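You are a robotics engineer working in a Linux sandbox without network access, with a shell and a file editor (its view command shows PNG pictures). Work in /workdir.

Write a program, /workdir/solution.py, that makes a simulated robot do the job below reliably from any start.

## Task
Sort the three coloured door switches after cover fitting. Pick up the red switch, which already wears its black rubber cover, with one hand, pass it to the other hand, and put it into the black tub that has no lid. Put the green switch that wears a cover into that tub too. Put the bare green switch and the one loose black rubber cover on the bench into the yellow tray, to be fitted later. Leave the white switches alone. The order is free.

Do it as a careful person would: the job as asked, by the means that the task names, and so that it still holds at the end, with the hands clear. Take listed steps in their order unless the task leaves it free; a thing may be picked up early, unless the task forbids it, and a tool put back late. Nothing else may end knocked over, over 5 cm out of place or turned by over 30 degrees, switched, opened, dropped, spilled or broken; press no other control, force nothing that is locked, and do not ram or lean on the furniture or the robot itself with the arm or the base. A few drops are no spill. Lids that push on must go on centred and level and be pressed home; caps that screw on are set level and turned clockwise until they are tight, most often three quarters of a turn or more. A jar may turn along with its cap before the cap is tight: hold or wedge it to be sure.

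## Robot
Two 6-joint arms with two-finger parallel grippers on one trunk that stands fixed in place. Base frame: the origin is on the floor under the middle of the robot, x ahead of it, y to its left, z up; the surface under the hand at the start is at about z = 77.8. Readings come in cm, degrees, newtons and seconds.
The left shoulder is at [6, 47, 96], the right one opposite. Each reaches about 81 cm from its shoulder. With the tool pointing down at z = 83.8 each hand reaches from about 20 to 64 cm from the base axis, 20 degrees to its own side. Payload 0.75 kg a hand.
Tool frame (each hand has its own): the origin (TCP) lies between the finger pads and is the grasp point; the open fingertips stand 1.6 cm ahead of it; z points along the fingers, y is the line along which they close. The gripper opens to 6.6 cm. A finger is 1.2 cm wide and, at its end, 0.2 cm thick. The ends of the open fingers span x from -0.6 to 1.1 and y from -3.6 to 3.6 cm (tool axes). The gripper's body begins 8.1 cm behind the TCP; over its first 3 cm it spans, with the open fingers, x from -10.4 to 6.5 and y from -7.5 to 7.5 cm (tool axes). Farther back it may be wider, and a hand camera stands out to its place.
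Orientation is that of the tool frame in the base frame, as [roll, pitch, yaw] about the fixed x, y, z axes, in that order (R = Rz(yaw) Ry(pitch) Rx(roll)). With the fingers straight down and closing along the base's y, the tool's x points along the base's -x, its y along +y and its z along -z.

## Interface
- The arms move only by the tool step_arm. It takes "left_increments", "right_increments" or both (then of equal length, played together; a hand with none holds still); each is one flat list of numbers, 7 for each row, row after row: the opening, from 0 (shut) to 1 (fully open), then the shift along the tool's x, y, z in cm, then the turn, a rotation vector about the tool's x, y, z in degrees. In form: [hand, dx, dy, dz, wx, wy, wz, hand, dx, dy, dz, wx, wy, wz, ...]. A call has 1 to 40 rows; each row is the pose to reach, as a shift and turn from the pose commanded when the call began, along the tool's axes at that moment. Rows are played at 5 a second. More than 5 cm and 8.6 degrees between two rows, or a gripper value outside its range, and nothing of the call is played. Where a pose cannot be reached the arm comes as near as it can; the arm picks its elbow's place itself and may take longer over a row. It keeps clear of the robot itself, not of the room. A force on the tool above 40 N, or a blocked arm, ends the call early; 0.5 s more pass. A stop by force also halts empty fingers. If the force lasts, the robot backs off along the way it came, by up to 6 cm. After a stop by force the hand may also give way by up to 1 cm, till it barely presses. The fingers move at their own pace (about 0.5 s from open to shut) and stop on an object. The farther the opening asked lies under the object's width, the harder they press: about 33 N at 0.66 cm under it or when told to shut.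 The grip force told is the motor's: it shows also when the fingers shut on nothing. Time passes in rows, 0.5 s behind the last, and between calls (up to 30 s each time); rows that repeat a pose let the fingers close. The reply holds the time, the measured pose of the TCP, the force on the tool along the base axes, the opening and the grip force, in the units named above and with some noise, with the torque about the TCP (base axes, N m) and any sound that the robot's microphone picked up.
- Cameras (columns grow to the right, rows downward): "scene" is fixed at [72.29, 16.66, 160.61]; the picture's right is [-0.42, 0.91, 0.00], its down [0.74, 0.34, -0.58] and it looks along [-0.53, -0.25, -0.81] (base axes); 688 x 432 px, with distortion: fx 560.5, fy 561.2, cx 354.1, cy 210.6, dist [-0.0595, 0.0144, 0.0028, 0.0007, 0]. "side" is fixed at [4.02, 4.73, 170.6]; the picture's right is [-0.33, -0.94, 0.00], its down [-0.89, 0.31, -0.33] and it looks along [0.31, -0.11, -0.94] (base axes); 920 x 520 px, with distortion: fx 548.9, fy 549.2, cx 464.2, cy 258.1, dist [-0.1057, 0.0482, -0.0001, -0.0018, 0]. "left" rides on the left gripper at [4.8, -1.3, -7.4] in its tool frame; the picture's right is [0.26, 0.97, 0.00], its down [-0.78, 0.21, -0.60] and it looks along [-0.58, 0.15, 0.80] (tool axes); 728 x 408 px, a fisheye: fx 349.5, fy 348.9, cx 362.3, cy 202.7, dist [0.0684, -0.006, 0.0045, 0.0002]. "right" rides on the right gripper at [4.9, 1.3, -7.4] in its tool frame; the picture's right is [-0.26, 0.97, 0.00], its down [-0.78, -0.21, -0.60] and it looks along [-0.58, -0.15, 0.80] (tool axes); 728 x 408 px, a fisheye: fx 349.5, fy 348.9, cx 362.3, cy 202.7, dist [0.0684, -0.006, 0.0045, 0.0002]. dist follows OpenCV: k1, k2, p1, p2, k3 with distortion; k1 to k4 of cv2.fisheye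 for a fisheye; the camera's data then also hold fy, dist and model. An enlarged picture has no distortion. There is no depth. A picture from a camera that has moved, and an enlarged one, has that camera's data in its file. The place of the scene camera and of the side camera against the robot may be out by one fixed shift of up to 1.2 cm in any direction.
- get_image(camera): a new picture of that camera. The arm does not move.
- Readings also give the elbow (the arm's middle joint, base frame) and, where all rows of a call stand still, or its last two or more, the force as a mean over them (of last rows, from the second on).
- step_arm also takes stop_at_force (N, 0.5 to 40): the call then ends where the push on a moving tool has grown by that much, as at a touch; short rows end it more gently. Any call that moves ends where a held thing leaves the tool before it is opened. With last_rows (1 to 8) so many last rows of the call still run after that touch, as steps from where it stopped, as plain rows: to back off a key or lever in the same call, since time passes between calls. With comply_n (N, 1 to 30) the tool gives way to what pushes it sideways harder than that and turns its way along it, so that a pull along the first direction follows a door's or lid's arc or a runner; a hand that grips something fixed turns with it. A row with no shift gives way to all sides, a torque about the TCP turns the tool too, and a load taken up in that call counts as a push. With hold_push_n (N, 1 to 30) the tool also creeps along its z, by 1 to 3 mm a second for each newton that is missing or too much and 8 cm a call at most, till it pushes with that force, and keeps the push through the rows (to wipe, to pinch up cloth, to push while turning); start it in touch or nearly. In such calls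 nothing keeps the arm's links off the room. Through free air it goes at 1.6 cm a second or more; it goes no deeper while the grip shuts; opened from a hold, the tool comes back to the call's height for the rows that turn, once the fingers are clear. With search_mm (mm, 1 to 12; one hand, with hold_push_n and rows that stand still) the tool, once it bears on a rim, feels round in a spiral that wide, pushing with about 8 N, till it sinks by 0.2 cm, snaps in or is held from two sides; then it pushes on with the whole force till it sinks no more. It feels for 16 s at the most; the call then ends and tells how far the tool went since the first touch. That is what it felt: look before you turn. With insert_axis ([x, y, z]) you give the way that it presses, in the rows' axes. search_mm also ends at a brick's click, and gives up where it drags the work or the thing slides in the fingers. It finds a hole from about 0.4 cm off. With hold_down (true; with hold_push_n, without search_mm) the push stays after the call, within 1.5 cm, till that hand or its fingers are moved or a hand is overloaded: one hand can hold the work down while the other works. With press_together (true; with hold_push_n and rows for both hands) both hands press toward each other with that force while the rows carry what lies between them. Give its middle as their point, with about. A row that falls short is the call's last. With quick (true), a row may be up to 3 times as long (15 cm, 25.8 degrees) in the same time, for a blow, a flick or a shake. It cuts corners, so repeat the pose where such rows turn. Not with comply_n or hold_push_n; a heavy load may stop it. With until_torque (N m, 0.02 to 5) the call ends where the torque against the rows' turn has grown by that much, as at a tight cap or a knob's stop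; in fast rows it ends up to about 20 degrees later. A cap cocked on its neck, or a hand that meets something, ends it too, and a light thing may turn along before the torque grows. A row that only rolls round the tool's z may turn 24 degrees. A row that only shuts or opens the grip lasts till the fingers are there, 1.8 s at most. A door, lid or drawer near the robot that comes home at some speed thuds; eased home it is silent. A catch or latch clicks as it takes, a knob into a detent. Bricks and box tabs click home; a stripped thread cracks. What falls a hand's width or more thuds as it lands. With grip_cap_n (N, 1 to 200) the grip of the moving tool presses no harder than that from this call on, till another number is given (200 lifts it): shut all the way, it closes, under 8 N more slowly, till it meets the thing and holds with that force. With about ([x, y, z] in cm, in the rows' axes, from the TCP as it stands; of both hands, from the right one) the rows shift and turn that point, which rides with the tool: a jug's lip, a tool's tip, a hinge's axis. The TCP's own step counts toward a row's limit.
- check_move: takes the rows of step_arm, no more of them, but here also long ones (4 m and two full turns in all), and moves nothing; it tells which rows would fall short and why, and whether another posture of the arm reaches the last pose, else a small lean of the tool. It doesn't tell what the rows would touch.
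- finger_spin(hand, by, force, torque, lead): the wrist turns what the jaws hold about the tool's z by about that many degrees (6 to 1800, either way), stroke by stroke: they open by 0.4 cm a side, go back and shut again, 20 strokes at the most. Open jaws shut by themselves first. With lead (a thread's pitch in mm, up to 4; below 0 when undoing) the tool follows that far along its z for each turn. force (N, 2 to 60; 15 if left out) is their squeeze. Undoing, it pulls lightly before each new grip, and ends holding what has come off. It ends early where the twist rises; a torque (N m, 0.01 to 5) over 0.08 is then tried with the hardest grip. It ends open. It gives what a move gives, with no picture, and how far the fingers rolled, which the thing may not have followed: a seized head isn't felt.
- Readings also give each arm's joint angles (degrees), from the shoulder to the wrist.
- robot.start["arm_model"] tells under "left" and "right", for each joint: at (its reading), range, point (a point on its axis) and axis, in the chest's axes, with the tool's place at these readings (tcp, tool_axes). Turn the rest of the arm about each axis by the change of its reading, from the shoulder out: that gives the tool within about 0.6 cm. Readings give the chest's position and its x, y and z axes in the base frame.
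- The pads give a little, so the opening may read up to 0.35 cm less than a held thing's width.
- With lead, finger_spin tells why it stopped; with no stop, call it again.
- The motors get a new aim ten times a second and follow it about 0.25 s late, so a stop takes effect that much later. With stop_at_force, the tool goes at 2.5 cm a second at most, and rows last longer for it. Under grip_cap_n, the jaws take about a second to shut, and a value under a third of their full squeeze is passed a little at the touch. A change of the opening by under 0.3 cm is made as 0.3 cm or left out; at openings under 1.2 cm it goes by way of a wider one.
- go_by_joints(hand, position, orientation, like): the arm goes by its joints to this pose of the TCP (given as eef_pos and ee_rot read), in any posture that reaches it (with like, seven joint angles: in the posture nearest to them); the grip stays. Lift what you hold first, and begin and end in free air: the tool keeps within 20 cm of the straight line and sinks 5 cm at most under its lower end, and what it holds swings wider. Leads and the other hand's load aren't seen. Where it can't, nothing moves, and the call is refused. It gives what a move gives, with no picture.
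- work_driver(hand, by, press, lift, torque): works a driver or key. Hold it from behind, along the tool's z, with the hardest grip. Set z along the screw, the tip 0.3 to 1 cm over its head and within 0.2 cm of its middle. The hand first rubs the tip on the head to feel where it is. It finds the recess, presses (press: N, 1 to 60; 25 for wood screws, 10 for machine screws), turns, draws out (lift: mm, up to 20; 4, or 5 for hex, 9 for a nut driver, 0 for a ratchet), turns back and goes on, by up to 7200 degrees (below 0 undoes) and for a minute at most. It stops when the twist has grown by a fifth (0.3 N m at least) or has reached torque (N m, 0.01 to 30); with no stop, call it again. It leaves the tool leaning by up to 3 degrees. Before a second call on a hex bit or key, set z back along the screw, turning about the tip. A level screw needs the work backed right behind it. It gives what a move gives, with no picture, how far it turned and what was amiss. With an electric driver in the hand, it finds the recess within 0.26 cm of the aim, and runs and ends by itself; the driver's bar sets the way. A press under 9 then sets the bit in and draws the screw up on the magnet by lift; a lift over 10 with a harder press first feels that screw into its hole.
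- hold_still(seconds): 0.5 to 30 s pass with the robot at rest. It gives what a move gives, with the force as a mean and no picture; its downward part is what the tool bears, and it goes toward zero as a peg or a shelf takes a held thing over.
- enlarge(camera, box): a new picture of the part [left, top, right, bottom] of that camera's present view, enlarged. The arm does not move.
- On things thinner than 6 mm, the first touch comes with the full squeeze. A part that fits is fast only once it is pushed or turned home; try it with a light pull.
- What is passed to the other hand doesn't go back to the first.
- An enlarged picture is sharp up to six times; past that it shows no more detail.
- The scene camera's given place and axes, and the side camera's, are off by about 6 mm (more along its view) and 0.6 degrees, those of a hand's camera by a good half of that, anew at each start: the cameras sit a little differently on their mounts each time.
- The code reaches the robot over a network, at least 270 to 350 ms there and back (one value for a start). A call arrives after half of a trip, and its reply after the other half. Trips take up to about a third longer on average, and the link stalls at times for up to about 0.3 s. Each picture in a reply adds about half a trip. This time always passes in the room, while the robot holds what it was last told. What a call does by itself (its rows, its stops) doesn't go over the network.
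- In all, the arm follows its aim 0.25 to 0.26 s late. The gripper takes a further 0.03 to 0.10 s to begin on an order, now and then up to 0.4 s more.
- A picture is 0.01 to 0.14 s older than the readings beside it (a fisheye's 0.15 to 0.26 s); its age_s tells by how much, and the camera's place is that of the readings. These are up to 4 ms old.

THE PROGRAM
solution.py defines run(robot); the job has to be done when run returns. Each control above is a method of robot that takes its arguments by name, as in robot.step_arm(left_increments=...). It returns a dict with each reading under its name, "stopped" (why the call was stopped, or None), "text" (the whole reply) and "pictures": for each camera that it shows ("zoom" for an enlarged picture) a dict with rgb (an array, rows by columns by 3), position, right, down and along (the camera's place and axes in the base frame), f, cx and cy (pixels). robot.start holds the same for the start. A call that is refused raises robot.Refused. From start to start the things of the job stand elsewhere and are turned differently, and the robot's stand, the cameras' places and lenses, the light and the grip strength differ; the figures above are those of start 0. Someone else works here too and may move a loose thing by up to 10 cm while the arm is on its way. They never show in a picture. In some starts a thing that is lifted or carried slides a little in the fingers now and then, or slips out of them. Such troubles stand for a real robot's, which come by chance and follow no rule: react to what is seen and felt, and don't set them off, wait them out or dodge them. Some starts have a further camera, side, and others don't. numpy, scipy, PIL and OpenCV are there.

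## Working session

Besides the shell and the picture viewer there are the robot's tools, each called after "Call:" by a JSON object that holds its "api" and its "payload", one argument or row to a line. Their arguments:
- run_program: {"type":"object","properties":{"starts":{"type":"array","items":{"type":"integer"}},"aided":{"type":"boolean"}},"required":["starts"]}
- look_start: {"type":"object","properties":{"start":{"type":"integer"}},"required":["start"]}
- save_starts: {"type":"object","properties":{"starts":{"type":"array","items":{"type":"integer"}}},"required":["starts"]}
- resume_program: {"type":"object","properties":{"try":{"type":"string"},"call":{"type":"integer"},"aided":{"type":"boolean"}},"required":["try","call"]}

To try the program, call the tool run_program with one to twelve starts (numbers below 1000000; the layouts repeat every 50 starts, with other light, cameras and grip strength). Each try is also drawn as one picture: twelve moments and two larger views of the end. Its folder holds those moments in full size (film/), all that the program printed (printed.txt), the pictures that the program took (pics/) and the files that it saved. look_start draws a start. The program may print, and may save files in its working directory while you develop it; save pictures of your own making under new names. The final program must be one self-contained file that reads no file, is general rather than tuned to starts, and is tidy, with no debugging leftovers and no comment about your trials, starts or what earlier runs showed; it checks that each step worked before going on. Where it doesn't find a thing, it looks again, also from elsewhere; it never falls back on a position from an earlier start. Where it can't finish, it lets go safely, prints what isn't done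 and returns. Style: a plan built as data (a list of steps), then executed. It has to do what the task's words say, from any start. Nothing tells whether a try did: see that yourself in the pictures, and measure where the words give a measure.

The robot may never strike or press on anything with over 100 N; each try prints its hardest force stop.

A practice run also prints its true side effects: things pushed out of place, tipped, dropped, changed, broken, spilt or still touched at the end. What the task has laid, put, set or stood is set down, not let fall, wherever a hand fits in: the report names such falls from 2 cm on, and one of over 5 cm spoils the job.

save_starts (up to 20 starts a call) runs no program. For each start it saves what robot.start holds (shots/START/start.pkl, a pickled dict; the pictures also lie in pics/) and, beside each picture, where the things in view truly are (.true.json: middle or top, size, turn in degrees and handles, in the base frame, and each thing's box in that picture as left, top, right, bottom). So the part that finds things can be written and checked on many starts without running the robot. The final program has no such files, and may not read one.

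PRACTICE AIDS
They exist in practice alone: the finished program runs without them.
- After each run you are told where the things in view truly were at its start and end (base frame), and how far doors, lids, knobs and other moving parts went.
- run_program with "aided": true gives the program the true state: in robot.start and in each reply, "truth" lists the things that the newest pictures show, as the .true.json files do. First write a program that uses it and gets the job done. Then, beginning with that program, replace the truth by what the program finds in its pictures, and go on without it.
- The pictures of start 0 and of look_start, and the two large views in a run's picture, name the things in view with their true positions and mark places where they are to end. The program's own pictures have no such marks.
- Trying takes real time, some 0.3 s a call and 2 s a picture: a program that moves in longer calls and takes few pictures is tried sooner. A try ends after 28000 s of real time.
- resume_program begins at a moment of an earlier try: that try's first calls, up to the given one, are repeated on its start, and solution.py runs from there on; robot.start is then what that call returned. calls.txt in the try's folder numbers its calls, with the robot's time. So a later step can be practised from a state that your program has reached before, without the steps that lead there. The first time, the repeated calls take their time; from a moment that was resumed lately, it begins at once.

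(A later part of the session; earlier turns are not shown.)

Call:
{"api": "run_program", "payload": {
  "starts": [1,2,3,4]
}}

```text
start 1: the program ran to its end; ended at 509 s after 272 calls; force stops 6, the hardest at 40 N; side effects: none; picture: runs/007_start1/film.png
truly, at the start (base frame, cm): red master switch middle [36.1, -13.4, 78.9], turned -90.0 degrees; upper black tub middle [45.5, 5.9, 81.1], turned -90.0 degrees; green master switch middle [45.1, -11.4, 78.9], turned -90.0 degrees; green master switch middle [31.2, 15.6, 78.6], turned -90.0 degrees; yellow rework tray middle [45.1, 29.5, 80.2], turned 112.0 degrees; rubber cover middle [30.0, 5.6, 78.6], turned -90.0 degrees; cover's boot middle [33.4, -12.0, 78.9], slid to 0.0 (shut 0.0, open 0.4); rubber cover middle [34.4, -13.4, 78.9], turned -90.0 degrees; cover's boot middle [42.4, -10.0, 78.9], slid to 0.0 (shut 0.0, open 0.4); rubber cover middle [43.4, -11.4, 78.9], turned -90.0 degrees; switch plunger middle [29.3, 17.0, 78.7], slid to 0.0 (shut 0.0, open 0.8); cover's boot middle [30.0, 7.0, 79.6], slid to 0.0 (shut 0.0, open 0.4); bare door switch middle [58.3, -22.1, 78.8], turned 70.0 degrees; switch plunger middle [56.5, -27.6, 78.9], slid to 0.0 (shut 0.0, open 0.8); bare door switch middle [59.9, -23.7, 80.8], turned 90.0 degrees; bare door switch middle [61.2, -19.7, 78.8], turned -75.0 degrees
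truly, at the end (base frame, cm): red master switch middle [49.9, 8.8, 79.0], turned -93.0 degrees; upper black tub middle [45.9, 5.8, 81.1], turned -90.0 degrees; green master switch middle [42.8, 6.2, 79.0], turned -1.0 degrees; green master switch middle [47.9, 25.8, 79.1], turned -90.0 degrees; yellow rework tray middle [45.9, 28.5, 80.2], turned 112.0 degrees; rubber cover middle [44.6, 31.5, 79.1], turned -118.0 degrees; cover's boot middle [45.3, 32.7, 80.1], slid to 0.0 (shut 0.0, open 0.4); switch plunger middle [46.0, 27.1, 79.3], slid to 0.0 (shut 0.0, open 0.8); bare door switch middle [55.4, -31.8, 79.8], turned -52.0 degrees; switch plunger middle [56.5, -27.6, 78.9], slid to 0.0 (shut 0.0, open 0.8); switch plunger middle [59.9, -33.3, 81.0], slid to 0.0 (shut 0.0, open 0.8); bare door switch middle [57.5, -30.1, 78.8], turned 169.0 degrees; switch plunger middle [58.5, -32.3, 78.9], slid to 0.0 (shut 0.0, open 0.8); switch plunger middle [60.5, -31.6, 81.1], slid to 0.01 (shut 0.0, open 0.8); bare door switch middle [58.7, -26.7, 78.8], turned 75.0 degrees; bare door switch middle [59.8, -35.1, 80.5], turned -63.0 degrees
truly, parts that move: cover's boot slides from 0 (shut) to 4 (open) mm: 0 at the start, 0 to 0 on the way, 0 at the end; switch plunger slides from 0 (shut) to 8 (open) mm: 0 at the start, 0 to 0.1 on the way, 0.1 at the end
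209.1 put covered green switch: the right arm was stopped: stopped in row 3 (right hand): the force on the tool passed its limit at 40 N (the readings are from after the stop); the commanded pose is now the measured one
214.7 put covered green switch: the right arm was stopped: stopped in row 3 (right hand): the force on the tool passed its limit at 40 N (the readings are from after the stop); the commanded pose is now the measured one
220.4 withdraw: the right arm was stopped: stopped in row 4 (right hand): the force on the tool passed its limit at 40 N (the readings are from after the stop); the commanded pose is now the measured one
224.0 put covered green switch: the right arm was stopped: stopped in row 3 (right hand): the force on the tool passed its limit at 40 N (the readings are from after the stop); the commanded pose is now the measured one
231.7 put covered green switch: the right arm was stopped: stopped in row 4 (right hand): the force on the tool passed its limit at 40 N (the readings are from after the stop); the commanded pose is now the measured one
251.5 inspect covered green switch: the right arm was stopped: stopped in row 3 (right hand): the force on the tool passed its limit at 40 N (the readings are from after the stop); the commanded pose is now the measured one
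296.4 pick covered green switch: the left fingers are not round the covered green switch
503.4 All four parts are sorted.

start 2: the program ran to its end; ended at 403 s after 182 calls; force stops 0; side effects: none; picture: runs/007_start2/film.png
truly, at the start (base frame, cm): red master switch middle [36.1, -13.4, 78.9], turned -90.0 degrees; upper black tub middle [45.5, 5.9, 81.1], turned -90.0 degrees; green master switch middle [45.1, -11.4, 78.9], turned -90.0 degrees; green master switch middle [31.2, 15.6, 78.6], turned -90.0 degrees; yellow rework tray middle [43.3, 34.2, 80.2], turned 10.0 degrees; rubber cover middle [30.0, 5.6, 78.6], turned -90.0 degrees; cover's boot middle [33.4, -12.0, 78.9], slid to 0.0 (shut 0.0, open 0.4); rubber cover middle [34.4, -13.4, 78.9], turned -90.0 degrees; cover's boot middle [42.4, -10.0, 78.9], slid to 0.0 (shut 0.0, open 0.4); switch plunger middle [29.3, 17.0, 78.7], slid to 0.0 (shut 0.0, open 0.8); rubber cover middle [43.4, -11.4, 78.9], turned -90.0 degrees; cover's boot middle [30.0, 7.0, 79.6], slid to 0.0 (shut 0.0, open 0.4); bare door switch middle [58.3, -22.1, 78.8], turned 70.0 degrees; bare door switch middle [61.2, -19.7, 78.8], turned -75.0 degrees; bare door switch middle [59.9, -23.8, 80.8], turned 90.0 degrees; bare door switch middle [62.0, -21.5, 80.1], turned 102.0 degrees
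truly, at the end (base frame, cm): red master switch middle [49.5, 7.8, 79.0], turned -98.0 degrees; upper black tub middle [45.5, 5.8, 81.1], turned -90.0 degrees; green master switch middle [41.6, 5.3, 79.0], turned -176.0 degrees; green master switch middle [47.9, 34.9, 79.1], turned -28.0 degrees; yellow rework tray middle [44.5, 33.8, 80.2], turned 9.0 degrees; rubber cover middle [41.4, 33.7, 79.0], turned -93.0 degrees; cover's boot middle [41.4, 35.1, 80.1], slid to 0.0 (shut 0.0, open 0.4); switch plunger middle [45.8, 33.8, 79.3], slid to 0.0 (shut 0.0, open 0.8); bare door switch middle [55.4, -31.9, 79.8], turned -52.0 degrees; switch plunger middle [56.5, -27.6, 78.9], slid to 0.0 (shut 0.0, open 0.8); cover's boot middle [42.8, 8.0, 79.6], slid to 0.0 (shut 0.0, open 0.4); bare door switch middle [57.5, -30.2, 78.8], turned 169.0 degrees; switch plunger middle [58.5, -32.4, 78.9], slid to 0.0 (shut 0.0, open 0.8); rubber cover middle [41.5, 6.9, 79.3], turned -176.0 degrees; bare door switch middle [58.7, -26.8, 78.8], turned 75.0 degrees; bare door switch middle [59.8, -35.1, 80.5], turned -63.0 degrees
truly, parts that move: cover's boot slides from 0 (shut) to 4 (open) mm: 0 at the start, 0 to 0 on the way, 0 at the end; switch plunger slides from 0 (shut) to 8 (open) mm: 0 at the start, 0 to 0.1 on the way, 0 at the end
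396.7 All four parts are sorted.

start 3: the program ran to its end; ended at 372 s after 180 calls; force stops 0; side effects: none; picture: runs/007_start3/film.png
truly, at the start (base frame, cm): red master switch middle [36.1, -18.4, 78.9], turned -90.0 degrees; upper black tub middle [45.5, 0.9, 81.1], turned -90.0 degrees; green master switch middle [45.1, -16.4, 78.9], turned -90.0 degrees; green master switch middle [31.2, 10.6, 78.6], turned -90.0 degrees; yellow rework tray middle [44.3, 21.1, 80.2], turned -103.0 degrees; rubber cover middle [30.0, 0.6, 78.6], turned -90.0 degrees; cover's boot middle [33.4, -17.0, 78.9], slid to 0.0 (shut 0.0, open 0.4); rubber cover middle [34.4, -18.4, 78.9], turned -90.0 degrees; cover's boot middle [42.4, -15.0, 78.9], slid to 0.0 (shut 0.0, open 0.4); rubber cover middle [43.4, -16.4, 78.9], turned -90.0 degrees; cover's boot middle [30.0, 2.0, 79.6], slid to 0.0 (shut 0.0, open 0.4); switch plunger middle [29.3, 12.0, 78.7], slid to 0.0 (shut 0.0, open 0.8); bare door switch middle [58.3, -27.1, 78.8], turned 70.0 degrees; bare door switch middle [59.9, -28.7, 80.8], turned 90.0 degrees; bare door switch middle [61.2, -24.7, 78.8], turned -75.0 degrees; bare door switch middle [62.0, -26.5, 80.1], turned 102.0 degrees
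truly, at the end (base frame, cm): red master switch middle [47.8, 2.6, 79.0], turned -70.0 degrees; upper black tub middle [44.9, 0.5, 81.1], turned -89.0 degrees; green master switch middle [41.2, 0.0, 79.2], turned -178.0 degrees; green master switch middle [44.8, 18.1, 79.1], turned -89.0 degrees; yellow rework tray middle [44.8, 21.2, 80.2], turned -103.0 degrees; rubber cover middle [43.8, 24.2, 79.1], turned -89.0 degrees; cover's boot middle [43.8, 25.5, 80.1], slid to 0.0 (shut 0.0, open 0.4); switch plunger middle [42.8, 19.4, 79.2], slid to 0.0 (shut 0.0, open 0.8); bare door switch middle [55.4, -36.8, 79.8], turned -52.0 degrees; bare door switch middle [57.5, -35.1, 78.8], turned 169.0 degrees; bare door switch middle [58.7, -31.7, 78.8], turned 75.0 degrees; bare door switch middle [59.2, -33.1, 80.2], turned -103.0 degrees; bare door switch middle [59.9, -28.7, 80.8], turned 90.0 degrees; bare door switch middle [59.8, -40.1, 80.5], turned -63.0 degrees; bare door switch middle [58.3, -27.1, 78.8], turned 70.0 degrees; bare door switch middle [62.1, -37.8, 83.2], turned 157.0 degrees
truly, parts that move: cover's boot slides from 0 (shut) to 4 (open) mm: 0 at the start, 0 to 0 on the way, 0 at the end; switch plunger slides from 0 (shut) to 8 (open) mm: 0 at the start, 0 to 0.1 on the way, 0 at the end
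364.8 All four parts are sorted.

start 4: the program ran to its end; ended at 350 s after 187 calls; force stops 0; side effects: none; picture: runs/007_start4/film.png
truly, at the start (base frame, cm): red master switch middle [36.1, -23.4, 78.9], turned -90.0 degrees; upper black tub middle [45.5, -4.1, 81.1], turned -90.0 degrees; green master switch middle [45.1, -21.4, 78.9], turned -90.0 degrees; green master switch middle [31.2, 5.6, 78.6], turned -90.0 degrees; yellow rework tray middle [39.8, 24.8, 80.0], turned -52.0 degrees; rubber cover middle [30.0, -4.4, 78.6], turned -90.0 degrees; switch plunger middle [29.3, 7.0, 78.7], slid to 0.0 (shut 0.0, open 0.8); cover's boot middle [30.0, -3.0, 79.6], slid to 0.0 (shut 0.0, open 0.4); cover's boot middle [33.4, -22.0, 78.9], slid to 0.0 (shut 0.0, open 0.4); rubber cover middle [34.4, -23.4, 78.9], turned -90.0 degrees; cover's boot middle [42.4, -20.0, 78.9], slid to 0.0 (shut 0.0, open 0.4); rubber cover middle [43.4, -21.4, 78.9], turned -90.0 degrees
truly, at the end (base frame, cm): red master switch middle [47.4, 0.4, 80.3], turned -31.0 degrees; upper black tub middle [45.6, -4.1, 81.1], turned -90.0 degrees; green master switch middle [43.0, -4.1, 79.2], turned -97.0 degrees; green master switch middle [42.5, 22.2, 79.0], turned -90.0 degrees; yellow rework tray middle [40.2, 24.9, 80.0], turned -52.0 degrees; rubber cover middle [37.1, 26.2, 79.0], turned -90.0 degrees; cover's boot middle [37.1, 27.6, 80.0], slid to 0.0 (shut 0.0, open 0.4); switch plunger middle [40.5, 23.6, 79.1], slid to 0.0 (shut 0.0, open 0.8); bare door switch middle [55.4, -41.9, 79.8], turned -52.0 degrees; bare door switch middle [58.7, -36.8, 78.8], turned 75.0 degrees; bare door switch middle [59.9, -33.8, 80.8], turned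 90.0 degrees; bare door switch middle [57.5, -40.2, 78.8], turned 169.0 degrees; bare door switch middle [58.3, -32.1, 78.8], turned 70.0 degrees; bare door switch middle [59.2, -38.1, 80.2], turned -103.0 degrees; bare door switch middle [61.0, -38.0, 81.3], turned 101.0 degrees; bare door switch middle [59.8, -45.1, 80.5], turned -63.0 degrees
truly, parts that move: switch plunger slides from 0 (shut) to 8 (open) mm: 0 at the start, 0 to 0.1 on the way, 0 at the end; cover's boot slides from 0 (shut) to 4 (open) mm: 0 at the start, 0 to 0.2 on the way, 0 at the end
344.4 All four parts are sorted.
```

```bash
cd /workdir && cat runs/007_start1/trace.txt | cut -c1-260
```

```text
[   0.0] cameras ['scene', 'right', 'left', 'side']
[   0.0] ===== prepare
[   5.9]    left opening 2.5 -> 2.51 force 0.0 F [8.1, -4.8, 4.8] [3.6, 3.8, 3.0]
[   5.9]    calib left 0.82 [ 0.19  0.16 -0.26]
[  13.1]    right opening 2.5 -> 2.51 force 0.1 F [7.3, -3.6, 1.0] [10.5, 5.2, 5.0]
[  13.1]    calib right 0.87 [ 0.11 -0.48  0.72]
[  13.1] ===== pick bare green switch tray
[  13.1]    #1 measure_container tub sc 0.70 seen 0.97 at [44.    3.71 81.09] x [ 1.    0.   -0.01] y [-0.  1. -0.]
[  13.1]    #2 measure_container tray sc 0.71 seen 1.00 at [43.62 28.14 80.27] x [-0.37  0.93 -0.  ] y [-0.93 -0.37  0.01]
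[  13.1]    #3 measure_lying bare green switch sc 0.71 seen 0.89 at [ 42.75 -13.89  78.7 ] x [-0.01  1.   -0.03] y [-1.   -0.01  0.01]
[  13.1]    #4 measure_lying covered green switch sc 0.71 seen 1.00 at [ 42.75 -13.74  78.95] x [-0.01  1.   -0.02] y [-1.   -0.01  0.02]
[  13.1]    #5 measure_lying bare green switch sc 0.69 seen 1.00 at [28.6  13.85 78.76] x [-0.03  1.   -0.05] y [-1.   -0.03 -0.01]
[  13.1]    #6 measure_lying covered green switch sc 0.21 seen 1.00 at [28.44 15.73 78.99] x [ 0.04 -1.   -0.02] y [-1.   -0.04 -0.04]
[  25.2]    #7 measure_lying bare green switch sc 0.82 seen 1.00 at [30.93 14.87 78.68] x [-0.01  1.    0.04] y [-1.   -0.02  0.05]
[  25.2]    #8 measure_lying covered green switch sc 0.22 seen 1.00 at [31.8  16.51 80.33] x [-0.15  0.18 -0.97] y [0.01 0.98 0.18]
[  25.2]    #9 refine tub sc 0.99 seen 0.33 at [45.73  5.1  81.18] moved [1.73 1.39 0.1 ] rot [-1.  0. -1.]
[  25.2]    #10 refine tray sc 0.87 seen 0.30 at [45.33 28.59 80.42] moved [1.7  0.45 0.15] rot [-1. -0.  0.]
[  30.4]    left opening 4.3 -> 4.29 force 0.2 F [-8.9, 12.0, -1.7] [6.5, 2.0, 0.8]
[  32.4]    grasp left body axis [1. 0. 0.] along [ 0.  0. -1.] q [ 49.79  28.8  103.06   1.15  52.05  49.87]
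[  36.0]    left at [32.44 15.6  85.41] err [ 0.1   0.1  -0.06] rot 0.2 F [-10.1, 9.9, -0.7]
[  36.0]    #11 measure_again bare green switch sc 0.85 seen 1.00 at [30.74 14.99 78.19] moved [-0.2   0.12 -0.49] rot [-0.  0. -1.]
[  38.9]    left at [31.88 15.6  81.49] err [-0.09 -0.16  0.01] rot 0.2 F [2.9, -1.6, 6.2]
[  38.9]    #12 measure_again bare green switch sc 0.81 seen 1.00 at [30.58 15.04 78.37] moved [-0.16  0.05  0.18] rot [-2.  0. -0.]
[  42.0]    left ease [31.76 15.96 79.34] err [0.09 0.02 0.21] rot 0.3 touch False F [5.0, -5.4, 14.2]
[  42.0]    #13 measure_again bare green switch sc 0.84 seen 1.00 at [30.52 15.11 78.46] moved [-0.06  0.07  0.09] rot [-1.  0.  0.]
[  46.3]    left opening 0.0 -> 2.28 force 17.7 F [-1.3, -1.6, 8.1] [4.0, 1.4, 0.3]
[  49.2]    #14 measure_again bare green switch sc 0.81 seen 0.79 at [30.44 15.11 87.56] moved [-0.02 -0.03  0.08] rot [-0.  0.  1.]
[  49.2] ===== put bare green switch tray
[  53.4]    #15 measure_again bare green switch sc 0.82 seen 0.79 at [46.4  26.36 87.45] moved [ 0.02 -0.05 -0.02] rot [-0. -0. -0.]
[  53.4]    #16 rate tray sc 0.56 seen 0.43 at [43.62 28.14 80.27] moved [0. 0. 0.] rot [0. 0. 0.]
[  53.4]    #17 measure_container tray sc 0.71 seen 0.41 at [43.64 28.02 80.06] x [-0.36  0.93  0.  ] y [-0.93 -0.36  0.  ]
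[  53.4]    #18 measure_container tray sc 0.94 seen 0.20 at [45.5  29.13 80.05] x [-0.39  0.92  0.  ] y [-0.92 -0.39  0.  ]
[  59.4]    #19 rate tray sc 0.72 seen 1.00 at [43.62 28.14 80.27] moved [0. 0. 0.] rot [0. 0. 0.]
[  64.0]    #20 refine tray sc 0.80 seen 0.42 at [45.44 29.15 80.  ] moved [-0.1  -0.25  0.03] rot [ 0. -1. -0.]
[  64.0]    set_down [47.85 27.25 79.9 ] z [ 0.  0. -1.] q [25.25 34.5  91.14  0.03 54.39 25.19]
[  69.4]    left ease [47.8  27.33 80.45] err [-0.05  0.08 -0.05] rot 0.2 touch False F [3.9, -2.8, 5.1]
[  71.1]    left ease [47.89 27.18 80.02] err [ 0.04 -0.07  0.12] rot 0.2 touch False F [-13.3, 7.3, 4.2]
[  74.1]    left ease [48.01 27.16 79.93] err [ 0.16 -0.09  0.63] rot 0.2 touch True F [-1.4, 1.7, 6.0]
[  75.6]    left opening 3.7 -> 3.66 force 0.1 F [-2.5, 1.0, 6.0] [2.0, 1.4, -0.2]
[  78.3] ===== inspect bare green switch tray
[  82.5]    #21 rate tray sc 0.28 seen 1.00 at [43.62 28.14 80.27] moved [0. 0. 0.] rot [0. 0. 0.]
[  82.5]    #22 measure_container tray sc 0.69 seen 1.00 at [43.62 27.55 80.28] x [-0.38  0.92 -0.  ] y [-0.92 -0.38  0.01]
[  82.5]    #23 refine tray sc 0.73 seen 1.00 at [43.8  27.55 80.48] moved [0.18 0.01 0.2 ] rot [-0.  0.  0.]
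[  82.5] ===== pick loose cover tray
[  82.5]    #24 rate tub sc 0.71 seen 0.97 at [44.    3.71 81.09] moved [0. 0. 0.] rot [0. 0. 0.]
[  82.5]    #25 rate tray sc 0.69 seen 1.00 at [43.62 27.55 80.28] moved [0. 0. 0.] rot [0. 0. 0.]
[  82.5]    #26 measure_lying loose cover sc 0.39 seen 1.00 at [ 32.22 -15.95  78.97] x [-0.02  1.   -0.02] y [-1.   -0.02  0.01]
[  82.5]    #27 measure_lying loose cover sc 0.43 seen 1.00 at [ 41.56 -13.76  78.97] x [-0.02  1.   -0.02] y [-1.   -0.02  0.01]
[  82.5]    #28 measure_lying loose cover sc 0.78 seen 1.00 at [30.84  5.39 78.96] x [-0.    1.   -0.01] y [0.16 0.01 0.99]
[  96.5]    #29 measure_lying loose cover sc 0.96 seen 1.00 at [30.11  4.61 78.9 ] x [ 0.01  1.   -0.01] y [-0.08  0.01  1.  ]
[  96.5]    #30 refine tub sc 0.88 seen 0.54 at [45.54  4.73 81.44] moved [-0.38 -0.24  0.66] rot [-0. -2. -0.]
[  96.5]    #31 refine tray sc 0.85 seen 0.24 at [45.8  27.93 79.97] moved [ 0.26 -0.88 -0.  ] rot [-0. -0. -0.]
[ 101.5]    left opening 4.1 -> 4.22 force 0.1 F [5.4, -6.0, -3.7] [0.7, 1.0, 0.6]
[ 109.2]    grasp left middle axis [0. 0. 1.] along [ 0. -1.  0.] q [ 62.18  37.6   86.1   -4.86  53.57 -25.56]
[ 111.3]    left at [29.62  4.44 85.78] err [0.07 0.04 0.21] rot 0.6 F [0.9, -4.1, 5.3]
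[ 111.3]    #32 measure_again loose cover sc 0.99 seen 1.00 at [29.88  4.61 78.67] moved [-0.24 -0.01 -0.22] rot [ 2. -0. -0.]
[ 114.2]    left at [29.61  4.14 81.83] err [ 0.03 -0.09 -0.02] rot 0.0 F [-6.7, 14.5, 2.0]
[ 114.2]    #33 measure_again loose cover sc 0.96 seen 1.00 at [29.76  4.69 78.69] moved [-0.12  0.09  0.02] rot [-1.  0. -0.]
[ 117.5]    left ease [29.74  4.48 79.49] err [0.05 0.09 0.11] rot 0.1 touch False F [2.0, -3.0, 9.8]
[ 117.5]    #34 measure_again loose cover sc 0.94 seen 1.00 at [29.67  4.7  78.72] moved [-0.09  0.01  0.03] rot [-0.  1.  0.]
[ 122.0]    left opening 0.0 -> 2.18 force 17.7 F [-3.0, 0.1, 9.4] [0.3, 0.5, -0.4]
[ 125.0]    #35 measure_again loose cover sc 0.89 seen 0.67 at [29.75  4.97 87.82] moved [0.01 0.16 0.33] rot [-2. -1. -0.]
[ 125.0] ===== put loose cover tray
[ 132.0]    #36 measure_again loose cover sc 0.90 seen 0.67 at [44.32 31.46 87.98] moved [ 0.04 -0.01 -0.01] rot [-0.  0.  0.]
[ 132.0]    #37 rate tray sc 0.61 seen 0.74 at [43.62 27.55 80.28] moved [0. 0. 0.] rot [0. 0. 0.]
[ 132.0]    #38 refine tray sc 0.78 seen 0.52 at [45.39 28.48 80.08] moved [-0.15 -0.33  0.11] rot [-1. -1. -1.]
[ 132.0]    set_down [43.99 30.72 79.97] z [ 0.    0.21 -0.98] q [ 28.28  30.27 100.04 -12.79  56.1  -84.01]
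[ 138.6]    left ease [44.13 30.82 80.59] err [0.14 0.1  0.02] rot 0.3 touch False F [-12.0, 5.7, 3.8]
[ 140.2]    left ease [43.93 30.65 80.04] err [-0.06 -0.07  0.07] rot 0.4 touch False F [6.4, -3.0, 9.8]
[ 143.1]    left ease [44.2  30.57 80.02] err [ 0.21 -0.15  0.65] rot 0.5 touch True F [-13.6, 6.3, 3.4]
[ 144.8]    left opening 3.5 -> 3.43 force 0.0 F [-5.7, 2.6, 6.8] [0.1, 0.0, -0.8]
[ 147.7] ===== inspect loose cover tray
[ 158.2]    #39 rate tray sc 0.08 seen 1.00 at [43.62 27.55 80.28] moved [0. 0. 0.] rot [0. 0. 0.]
[ 158.2]    #40 measure_container tray sc 0.67 seen 1.00 at [44.48 27.1  80.32] x [-0.38  0.92  0.  ] y [-0.92 -0.38  0.01]
[ 158.2]    #41 refine tray sc 0.73 seen 1.00 at [44.7  27.1  80.57] moved [0.22 0.   0.25] rot [-0.  0. -0.]
[ 158.2]    #42 measure_lying loose cover sc 0.69 seen 1.00 at [42.74 30.12 78.86] x [ 0.45  0.89 -0.03] y [0.   0.03 1.  ]
[ 158.2] ===== pick covered green switch tub
[ 158.2]    #43 rate tub sc 0.72 seen 0.98 at [44.    3.71 81.09] moved [0. 0. 0.] rot [0. 0. 0.]
[ 158.2]    #44 rate tray sc 0.66 seen 1.00 at [44.48 27.1  80.32] moved [0. 0. 0.] rot [0. 0. 0.]
[ 158.2]    #45 measure_lying covered green switch sc 0.71 seen 1.00 at [ 42.75 -13.74  78.95] x [-0.01  1.   -0.02] y [-1.   -0.01  0.02]
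[ 158.2]    #46 measure_lying bare green switch sc 0.71 seen 0.89 at [ 42.75 -13.89  78.7 ] x [-0.01  1.   -0.03] y [-1.   -0.01  0.01]
[ 171.4]    #47 measure_lying covered green switch sc 0.80 seen 0.98 at [ 43.94 -11.32  78.94] x [ 0.01  1.   -0.02] y [-1.    0.01  0.03]
[ 171.4]    #48 measure_lying bare green switch sc 0.56 seen 1.00 at [ 44.59 -11.29  79.54] x [0.03 0.98 0.18] y [-0.06  0.18 -0.98]
[ 171.4]    #49 refine tub sc 0.00 seen 0.10 at [44.    3.79 81.09] moved [0.   0.07 0.  ] rot [-0.  0. -0.]
[ 171.4]    #50 refine tray sc 0.00 seen 0.00 at [44.48 27.1  80.32] moved [0. 0. 0.] rot [0. 0. 0.]
[ 176.9]    right opening 2.6 -> 2.57 force 0.0 F [2.9, -0.7, -1.6] [5.4, 3.7, -5.3]
[ 184.3]    grasp right tab axis [0. 1. 0.] along [ 0.21  0.   -0.98] q [ 38.24  38.45  85.25  12.45  51.26 121.58]
[ 187.9]    right at [ 43.64 -14.54  85.53] err [ 0.1  -0.11  0.08] rot 0.5 F [4.1, 3.1, 6.0]
[ 187.9]    #51 measure_again covered green switch sc 0.83 seen 0.96 at [ 44.26 -11.5   78.98] moved [ 0.32 -0.18  0.04] rot [ 2. -3. -0.]
[ 190.8]    right at [ 43.55 -13.86  82.02] err [-0.04  0.17  0.07] rot 0.3 F [3.0, 1.5, 5.5]
[ 190.8]    #52 measure_again covered green switch sc 0.75 seen 0.99 at [ 44.44 -11.63  78.91] moved [ 0.18 -0.13 -0.07] rot [-2. -1. -1.]
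[ 194.1]    right ease [ 43.93 -13.6   79.58] err [ 0.11 -0.02  0.06] rot 0.6 touch False F [-10.4, -9.3, 4.7]
[ 194.1]    #53 measure_again covered green switch sc 0.74 seen 0.98 at [ 44.51 -11.71  78.92] moved [ 0.06 -0.08  0.01] rot [1. 0. 0.]
[ 198.3]    right opening 0.0 -> 0.69 force 16.5 F [2.7, -2.7, -0.6] [-6.1, -5.4, 5.4]
[ 201.2]    #54 measure_again covered green switch sc 0.86 seen 0.83 at [ 44.62 -11.85  87.42] moved [ 0.04 -0.06  0.01] rot [ 1.  0. -1.]
[ 201.2] ===== put covered green switch tub
[ 205.8]    #55 measure_again covered green switch sc 0.84 seen 0.82 at [42.2   5.68 88.18] moved [-0.03 -0.01 -0.05] rot [ 1. -0.  0.]
[ 205.8]    #56 rate tub sc 0.66 seen 0.84 at [44.    3.71 81.09] moved [0. 0. 0.] rot [0. 0. 0.]
[ 205.8]    #57 refine tub sc 1.00 seen 0.33 at [45.21  5.62 80.93] moved [-0.55 -0.13 -0.12] rot [0. 1. 0.]
[ 205.8]    set_down [40.88  3.71 79.81] z [ 0.    0.21 -0.98] q [ 53.16  59.75  43.03   7.77  67.72 140.76]
[ 209.1]    STOPPED call 112 stopped in row 3 (right hand): the force on the tool passed its limit at 40 N (the readings are from after the stop); the commanded pose is now the measured one | clock: 209.1
put covered green switch: the right arm was stopped: stopped in row 3 (right hand): the force on the tool passed its limit at 40 N (the readings are from after the stop); the commanded pose is now the measured one
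[ 211.2] ===== pick covered green switch tub
[ 211.2] ===== put covered green switch tub
[ 214.7]    STOPPED call 116 stopped in row 3 (right hand): the force on the tool passed its limit at 40 N (the readings are from after the stop); the commanded pose is now the measured one | clock: 214.7
put covered green switch: the right arm was stopped: stopped in row 3 (right hand): the force on the tool passed its limit at 40 N (the readings are from after the stop); the commanded pose is now the measured one
[ 220.4]    STOPPED call 120 stopped in row 4 (right hand): the force on the tool passed its limit at 40 N (the readings are from after the stop); the commanded pose is now the measured one | clock: 220.4
withdraw: the right arm was stopped: stopped in row 4 (right hand): the force on the tool passed its limit at 40 N (the readings are from after the stop); the commanded pose is now the measured one
[ 220.4] ===== pick covered green switch tub
[ 220.4] ===== put covered green switch tub
[ 224.0]    STOPPED call 122 stopped in row 3 (right hand): the force on the tool passed its limit at 40 N (the readings are from after the stop); the commanded pose is now the measured one | clock: 224.0
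put covered green switch: the right arm was stopped: stopped in row 3 (right hand): the force on the tool passed its limit at 40 N (the readings are from after the stop); the commanded pose is now the measured one
[ 226.1] ===== pick covered green switch tub
[ 226.1] ===== put covered green switch tub
[ 226.1]    #58 measure_again covered green switch sc 0.81 seen 0.84 at [42.03  5.59 87.25] moved [-0.02 -0.05 -0.03] rot [ 0. -0. -0.]
[ 226.1]    #59 rate tub sc 0.66 seen 0.81 at [44.    3.71 81.09] moved [0. 0. 0.] rot [0. 0. 0.]
[ 226.1]    #60 refine tub sc 1.00 seen 0.32 at [45.24  5.6  80.95] moved [-0.51 -0.15 -0.11] rot [0. 1. 0.]
[ 226.1]    set_down [40.9   3.69 79.85] z [ 0.    0.21 -0.98] q [ 53.14  59.68  43.07   7.77  67.75 140.74]
[ 231.7]    STOPPED call 129 stopped in row 4 (right hand): the force on the tool passed its limit at 40 N (the readings are from after the stop); the commanded pose is now the measured one | clock: 231.7
put covered green switch: the right arm was stopped: stopped in row 4 (right hand): the force on the tool passed its limit at 40 N (the readings are from after the stop); the commanded pose is now the measured one
[ 233.8] ===== pick covered green switch tub
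[ 233.8] ===== put covered green switch tub
[ 233.8]    #61 measure_again covered green switch sc 0.80 seen 0.78 at [41.45  5.55 87.57] moved [-0.09 -0.02 -0.06] rot [-1.  0. -0.]
[ 233.8]    #62 rate tub sc 0.66 seen 0.83 at [44.    3.71 81.09] moved [0. 0. 0.] rot [0. 0. 0.]
[ 233.8]    #63 refine tub sc 1.00 seen 0.31 at [45.24  5.63 80.93] moved [-0.52 -0.11 -0.13] rot [0. 1. 0.]
[ 233.8]    set_down [40.86  3.72 79.85] z [ 0.    0.21 -0.98] q [ 53.18  59.7   43.06   7.76  67.74 140.78]
[ 245.6]    right ease [40.82  3.61 81.14] err [-0.04 -0.11  0.69] rot 0.2 touch True F [13.3, 18.6, 0.7]
[ 247.7]    right opening 2.0 -> 1.98 force 0.0 F [-0.8, 0.2, 0.1] [10.5, 13.6, 0.9]
[ 250.1] ===== inspect covered green switch tub
[ 251.5]    STOPPED call 142 stopped in row 3 (right hand): the force on the tool passed its limit at 40 N (the readings are from after the stop); the commanded pose is now the measured one | clock: 251.5
inspect covered green switch: the right arm was stopped: stopped in row 3 (right hand): the force on the tool passed its limit at 40 N (the readings are from after the stop); the commanded pose is now the measured one
[ 253.5] ===== pick covered green switch tub
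[ 261.1]    #64 rate tub sc 0.70 seen 0.98 at [44.    3.71 81.09] moved [0. 0. 0.] rot [0. 0. 0.]
[ 261.1]    #65 rate tray sc 0.67 seen 1.00 at [44.48 27.1  80.32] moved [0. 0. 0.] rot [0. 0. 0.]
[ 261.1]    #66 measure_lying covered green switch sc 0.65 seen 0.63 at [39.24  3.93 79.05] x [ 0.02  1.   -0.08] y [-1.    0.03  0.04]
[ 261.1]    #67 measure_lying bare green switch sc 0.67 seen 0.96 at [39.3   3.82 78.68] x [ 0.02  1.   -0.01] y [-1.    0.02  0.  ]
[ 261.1]    #68 measure_lying covered green switch sc 0.22 seen 1.00 at [45.28 24.32 78.94] x [-0.    1.   -0.02] y [-1.   -0.    0.01]
[ 261.1]    #69 measure_lying covered green switch sc 0.22 seen 1.00 at [47.95 25.67 78.98] x [0.01 1.   0.05] y [-1.    0.01  0.01]
[ 261.1]    #70 measure_lying covered green switch sc 0.73 seen 0.99 at [42.07  5.67 78.95] x [ 0.02  1.   -0.  ] y [-1.    0.02 -0.04]
[ 261.1]    #71 measure_lying bare green switch sc 0.47 seen 0.93 at [42.35  5.67 78.67] x [0.02 1.   0.04] y [-1.    0.02  0.06]
[ 278.6]    #72 measure_lying covered green switch sc 0.85 seen 0.83 at [41.59  5.04 78.98] x [ 0.03  1.   -0.03] y [-1.    0.03 -0.  ]
[ 278.6]    #73 measure_lying bare green switch sc 0.39 seen 1.00 at [42.16  5.13 79.61] x [0.05 0.99 0.13] y [-0.08  0.13 -0.99]
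[ 278.6]    #74 refine tub sc 0.99 seen 0.57 at [45.78  4.95 81.07] moved [-0.14 -0.03  0.3 ] rot [-1. -3. -0.]
[ 278.6]    #75 refine tray sc 0.91 seen 0.49 at [46.2  27.39 79.75] moved [-0.2  -0.98 -0.26] rot [-0. -1.  1.]
[ 283.9]    left opening 4.3 -> 4.29 force 0.1 F [8.7, -8.4, 0.5] [5.4, 2.8, -1.0]
[ 285.7]    grasp left body axis [1. 0. 0.] along [ 0.    0.21 -0.98] q [44.58 58.43 46.19  9.57 82.88 41.03]
[ 287.7]    left at [44.17  5.91 85.29] err [-0.05 -0.19 -0.11] rot 0.5 F [5.9, -6.2, 5.7]
[ 287.7]    #76 measure_again covered green switch sc 0.77 seen 0.99 at [41.4   5.21 78.86] moved [-0.19  0.16 -0.13] rot [-2. -5. -1.]
[ 292.0]    left at [43.09  6.4  81.83] err [ 0.04  0.17 -0.15] rot 0.6 F [16.2, -16.3, -3.0]
[ 292.0]    #77 measure_again covered green switch sc 0.83 seen 0.91 at [41.21  5.33 79.08] moved [-0.19  0.13  0.22] rot [3. 5. 0.]
[ 296.4]    left ease [42.56  6.01 80.52] err [-0.05 -0.18  0.86] rot 0.4 touch True F [-19.4, 18.9, -0.1]
[ 296.4]    #78 measure_again covered green switch sc 0.84 seen 0.88 at [41.17  5.33 79.01] moved [-0.04 -0.   -0.07] rot [-2.  0. -0.]
pick covered green switch: the left fingers are not round the covered green switch
[ 301.9] ===== pick covered green switch tub
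[ 308.5]    #79 rate tub sc 0.70 seen 0.98 at [44.    3.71 81.09] moved [0. 0. 0.] rot [0. 0. 0.]
[ 308.5]    #80 rate tray sc 0.66 seen 1.00 at [44.48 27.1  80.32] moved [0. 0. 0.] rot [0. 0. 0.]
[ 308.5]    #81 measure_lying covered green switch sc 0.63 seen 0.71 at [39.38  3.93 78.96] x [ 0.01  1.   -0.02] y [-1.    0.01 -0.01]
[ 308.5]    #82 measure_lying bare green switch sc 0.67 seen 0.95 at [39.31  3.83 78.69] x [ 0.02  1.   -0.02] y [-1.    0.02  0.  ]
[ 308.5]    #83 measure_lying covered green switch sc 0.22 seen 1.00 at [45.28 24.32 78.94] x [-0.    1.   -0.02] y [-1.   -0.    0.01]
[ 308.5]    #84 measure_lying covered green switch sc 0.23 seen 1.00 at [47.95 25.69 78.94] x [0.01 1.   0.02] y [-1.    0.01  0.01]
[ 308.5]    #85 measure_lying covered green switch sc 0.73 seen 0.99 at [42.07  5.67 78.95] x [ 0.02  1.   -0.  ] y [-1.    0.02 -0.04]
[ 308.5]    #86 measure_lying bare green switch sc 0.45 seen 0.93 at [42.35  5.67 78.67] x [0.02 1.   0.03] y [-1.    0.02  0.06]
[ 326.6]    #87 measure_lying covered green switch sc 0.70 seen 0.89 at [41.58  5.03 78.94] x [ 0.05  1.   -0.01] y [-1.    0.05  0.01]
[ 326.6]    #88 measure_lying bare green switch sc 0.46 seen 1.00 at [42.13  6.96 79.34] x [-0.01 -0.92  0.4 ] y [ 0.01 -0.4  -0.92]
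[ 326.6]    #89 refine tub sc 0.95 seen 0.61 at [45.65  5.26 81.31] moved [-0.27  0.28  0.53] rot [-1. -3. -1.]
[ 326.6]    #90 refine tray sc 0.00 seen 0.00 at [46.4  28.36 80.01] moved [0. 0. 0.] rot [0. 0. 0.]
[ 332.2]    left opening 2.6 -> 2.57 force 0.1 F [-6.9, 8.0, 0.8] [2.5, 1.2, 0.5]
[ 334.1]    grasp left tab axis [0. 1. 0.] along [ 0.  0. -1.] q [ 51.11  53.    55.9    0.88  70.86 -42.09]
[ 337.6]    left at [41.01  3.06 86.16] err [ 0.02 -0.23  0.55] rot 0.3 F [-7.0, 8.9, -4.2]
[ 337.6]    #91 measure_again covered green switch sc 0.62 seen 0.91 at [41.45  5.13 79.05] moved [-0.12  0.1   0.12] rot [-2. -0.  0.]
[ 342.2]    left at [40.64  3.43 82.15] err [-0.18 -0.05 -0.15] rot 0.4 F [-1.0, 2.8, -6.6]
[ 342.2]    #92 measure_again covered green switch sc 0.88 seen 0.82 at [41.29  5.26 79.17] moved [-0.16  0.13  0.12] rot [ 3. -1.  0.]
[ 346.6]    left ease [40.72  3.33 80.48] err [ 0.07 -0.11  0.65] rot 0.7 touch True F [-11.6, 15.9, -0.7]
[ 346.6]    #93 measure_again covered green switch sc 0.88 seen 0.85 at [41.19  5.28 79.17] moved [-0.1   0.02 -0.  ] rot [ 0. -0. -0.]
[ 350.9]    left opening 0.0 -> 0.69 force 21.9 F [-8.4, 11.1, -0.8] [1.6, 0.8, -0.4]
[ 353.7]    #94 measure_again covered green switch sc 0.93 seen 0.71 at [41.48  5.28 87.88] moved [ 0.17 -0.   -0.01] rot [-1. -1. -2.]
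[ 353.7] ===== put covered green switch tub
[ 362.2]    #95 measure_again covered green switch sc 0.87 seen 0.82 at [42.28  5.   87.98] moved [ 0.01 -0.05  0.07] rot [-1. -0. -0.]
[ 362.2]    #96 rate tub sc 0.61 seen 0.65 at [44.    3.71 81.09] moved [0. 0. 0.] rot [0. 0. 0.]
[ 362.2]    #97 refine tub sc 1.00 seen 0.35 at [45.77  5.11 81.13] moved [-0.15  0.14  0.35] rot [ 0. -2. -0.]
[ 362.2]    set_down [44.28  4.7  80.82] z [-0.   -0.21 -0.98] q [44.89 47.96 64.2   9.86 59.7  40.47]
[ 369.1]    left ease [44.54  4.69 81.65] err [ 0.26 -0.01  0.23] rot 0.4 touch False F [-12.6, 11.4, 4.4]
[ 371.0]    left ease [44.17  4.66 80.69] err [-0.11 -0.04 -0.13] rot 0.3 touch False F [4.6, -3.0, 3.9]
[ 372.7]    left ease [44.45  4.59 80.53] err [ 0.17 -0.11  0.31] rot 0.2 touch False F [-10.5, 10.8, 3.9]
[ 375.8]    left ease [44.43  4.53 80.49] err [ 0.15 -0.17  0.87] rot 0.8 touch True F [-4.5, 5.7, 5.5]
[ 378.3]    left opening 2.0 -> 1.98 force 0.1 F [-1.2, 1.5, 0.8] [0.7, 0.0, -0.3]
[ 381.0] ===== inspect covered green switch tub
[ 387.9]    #98 rate tub sc 0.63 seen 1.00 at [44.    3.71 81.09] moved [0. 0. 0.] rot [0. 0. 0.]
[ 387.9]    #99 refine tub sc 0.69 seen 1.00 at [44.2   3.72 81.18] moved [0.2  0.01 0.1 ] rot [-0.  1. -0.]
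[ 387.9] ===== pick red switch tub
[ 387.9]    #100 rate tub sc 0.63 seen 1.00 at [44.    3.71 81.09] moved [0. 0. 0.] rot [0. 0. 0.]
[ 387.9]    #101 rate tray sc 0.67 seen 1.00 at [44.48 27.1  80.32] moved [0. 0. 0.] rot [0. 0. 0.]
[ 387.9]    #102 measure_lying red switch sc 0.77 seen 1.00 at [ 33.41 -15.94  78.95] x [-0.01  1.   -0.02] y [-1.   -0.01  0.02]
[ 401.2]    #103 measure_lying red switch sc 0.75 seen 0.99 at [ 35.07 -13.46  79.01] x [ 0.02  1.   -0.05] y [-1.    0.02 -0.01]
[ 401.2]    #104 refine tub sc 0.00 seen 0.00 at [45.76  5.74 81.06] moved [0. 0. 0.] rot [0. 0. 0.]
[ 401.2]    #105 refine tray sc 0.00 seen 0.00 at [46.24 29.13 80.29] moved [0. 0. 0.] rot [0. 0. 0.]
[ 406.0]    right opening 2.6 -> 2.61 force 0.0 F [-2.9, 1.3, -1.2] [-3.4, -4.7, 2.8]
[ 407.7]    grasp right tab axis [0. 1. 0.] along [ 0.21  0.   -0.98] q [ 45.09  26.18 108.02   9.81  39.26 129.  ]
[ 411.3]    right at [ 34.63 -16.53  85.5 ] err [ 0.21 -0.17 -0.1 ] rot 0.2 F [-8.4, -7.2, 2.8]
[ 411.3]    #106 measure_again red switch sc 0.85 seen 0.95 at [ 35.28 -13.57  78.88] moved [ 0.21 -0.1  -0.13] rot [ 2. -1. -0.]
[ 414.3]    right at [ 34.45 -15.83  81.99] err [-0.12  0.18  0.07] rot 0.6 F [2.2, 1.9, 5.6]
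[ 414.3]    #107 measure_again red switch sc 0.74 seen 1.00 at [ 35.46 -13.69  78.87] moved [ 0.18 -0.12 -0.01] rot [-2. -1. -0.]
[ 417.7]    right ease [ 34.96 -15.71  79.54] err [ 0.15 -0.09  0.03] rot 0.3 touch False F [-8.8, -10.7, 4.8]
[ 417.7]    #108 measure_again red switch sc 0.86 seen 0.99 at [ 35.56 -13.77  78.87] moved [ 0.1  -0.08 -0.  ] rot [1. 1. 0.]
[ 421.9]    right opening 0.0 -> 0.69 force 26.8 F [-1.9, 0.9, -0.2] [-6.2, -6.9, 5.0]
[ 424.8]    #109 measure_again red switch sc 0.86 seen 0.83 at [ 35.67 -13.99  87.66] moved [ 0.1  -0.1  -0.01] rot [ 1. -1. -2.]
[ 424.8] ===== hand_over red switch tub
[ 432.6]    left opening 3.2 -> 3.3 force 0.0 F [-1.8, 0.2, -0.7] [1.7, 0.0, 5.0]
[ 439.2]    #110 measure_again red switch sc 0.87 seen 0.92 at [29.59 -0.02 89.53] moved [-0.24 -0.04 -1.22] rot [ 1. -3.  2.]
[ 439.2]    grasp left body axis [0. 0. 1.] along [-1.  0.  0.] q [ 51.95  18.25 110.75  76.8   25.56 -12.13]
[ 442.8]    left at [30.67  6.11 94.83] err [ 0.15 -0.02  0.07] rot 0.5 F [-7.3, 10.4, 1.9]
[ 442.8]    #111 measure_again red switch sc 0.93 seen 0.90 at [29.24 -0.   89.41] moved [-0.35  0.02 -0.12] rot [-0.  0. -0.]
[ 445.7]    left at [30.51  3.7  92.21] err [ 0.09  0.19 -0.14] rot 0.4 F [-7.9, 10.9, 2.2]
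[ 445.7]    #112 measure_again red switch sc 0.94 seen 0.98 at [29.07  0.07 89.42] moved [-0.17  0.07  0.01] rot [ 0. -0.  0.]
[ 449.1]    left ease [30.33  1.54 90.8 ] err [-0.06 -0.12  0.03] rot 0.3 touch False F [-8.0, 9.1, 1.3]
[ 449.1]    #113 measure_again red switch sc 0.82 seen 0.92 at [28.94  0.13 89.42] moved [-0.13  0.06 -0.01] rot [ 0. -0.  0.]
[ 453.5]    left opening 0.0 -> 1.29 force 18.3 F [-1.5, 3.2, 2.4] [0.4, -2.5, 3.4]
[ 455.1]    right opening 2.0 -> 1.98 force 0.0 F [-2.9, 3.3, 2.2] [-1.7, -2.0, 2.1]
[ 468.6]    #114 measure_again red switch sc 0.92 seen 0.70 at [28.93 -0.03 89.43] moved [-0.09 -0.04 -0.02] rot [ 3.  1. -1.]
[ 468.6] ===== put red switch tub
[ 481.8]    #115 measure_again red switch sc 0.81 seen 0.70 at [49.59  4.83 89.14] moved [ 0.02 -0.03 -0.  ] rot [ 0. -1. -0.]
[ 481.8]    #116 rate tub sc 0.50 seen 0.58 at [44.    3.71 81.09] moved [0. 0. 0.] rot [0. 0. 0.]
[ 481.8]    #117 measure_container tub sc 0.81 seen 0.60 at [44.15  3.37 80.94] x [ 1.    0.05 -0.  ] y [-0.05  1.   -0.  ]
[ 481.8]    #118 refine tub sc 1.00 seen 0.38 at [45.87  5.05 80.86] moved [-0.2   0.42  0.23] rot [-1. -1. -2.]
[ 481.8]    set_down [49.42  6.87 81.86] z [ 0.15 -0.15 -0.98] q [ 42.57  49.14  59.8    0.63  59.04 132.26]
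[ 488.9]    left ease [49.19  6.78 82.3 ] err [-0.23 -0.09 -0.16] rot 0.4 touch False F [-1.7, 3.1, 4.9]
[ 491.8]    left ease [49.57  6.84 82.2 ] err [ 0.15 -0.03  0.34] rot 0.7 touch True F [10.7, -9.3, 5.6]
[ 493.5]    left opening 2.7 -> 2.67 force 0.1 F [-0.6, 0.3, 2.2] [3.4, 1.0, -1.3]
[ 496.0] ===== inspect red switch tub
[ 503.4]    #119 rate tub sc 0.61 seen 0.94 at [44.15  3.37 80.94] moved [0. 0. 0.] rot [0. 0. 0.]
[ 503.4]    #120 refine tub sc 0.69 seen 0.98 at [44.37  3.61 81.04] moved [0.22 0.23 0.11] rot [-0.  2. -3.]
[ 503.4] ===== inspect bare green switch tray
[ 503.4]    #121 rate tray sc 0.67 seen 1.00 at [44.48 27.1  80.32] moved [0. 0. 0.] rot [0. 0. 0.]
[ 503.4]    #122 refine tray sc 0.73 seen 1.00 at [44.7  27.1  80.57] moved [0.21 0.   0.25] rot [-0.  0. -0.]
[ 503.4] ===== inspect loose cover tray
[ 503.4]    #123 rate tray sc 0.67 seen 1.00 at [44.48 27.1  80.32] moved [0. 0. 0.] rot [0. 0. 0.]
[ 503.4]    #124 refine tray sc 0.73 seen 1.00 at [44.7  27.1  80.57] moved [ 0.22 -0.    0.25] rot [-0.  0. -0.]
[ 503.4]    #125 measure_lying loose cover sc 0.70 seen 1.00 at [42.74 30.12 78.86] x [ 0.45  0.89 -0.03] y [0.   0.03 1.  ]
[ 503.4] ===== inspect covered green switch tub
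[ 503.4]    #126 rate tub sc 0.62 seen 0.94 at [44.15  3.37 80.94] moved [0. 0. 0.] rot [0. 0. 0.]
[ 503.4]    #127 refine tub sc 0.69 seen 0.98 at [44.37  3.6  81.04] moved [0.22 0.23 0.1 ] rot [-0.  2. -3.]
[ 503.4] ===== clear_hands
All four parts are sorted.
[ 503.4] failures: ['209.1 put covered green switch: the right arm was stopped: stopped in row 3 (right hand): the force on the tool passed its limit at 40 N (the readings are from after the stop); the commanded pose is now the measured one', '214.7 put covere
[ 503.4] calls 272 pics 111 cpu 43
```

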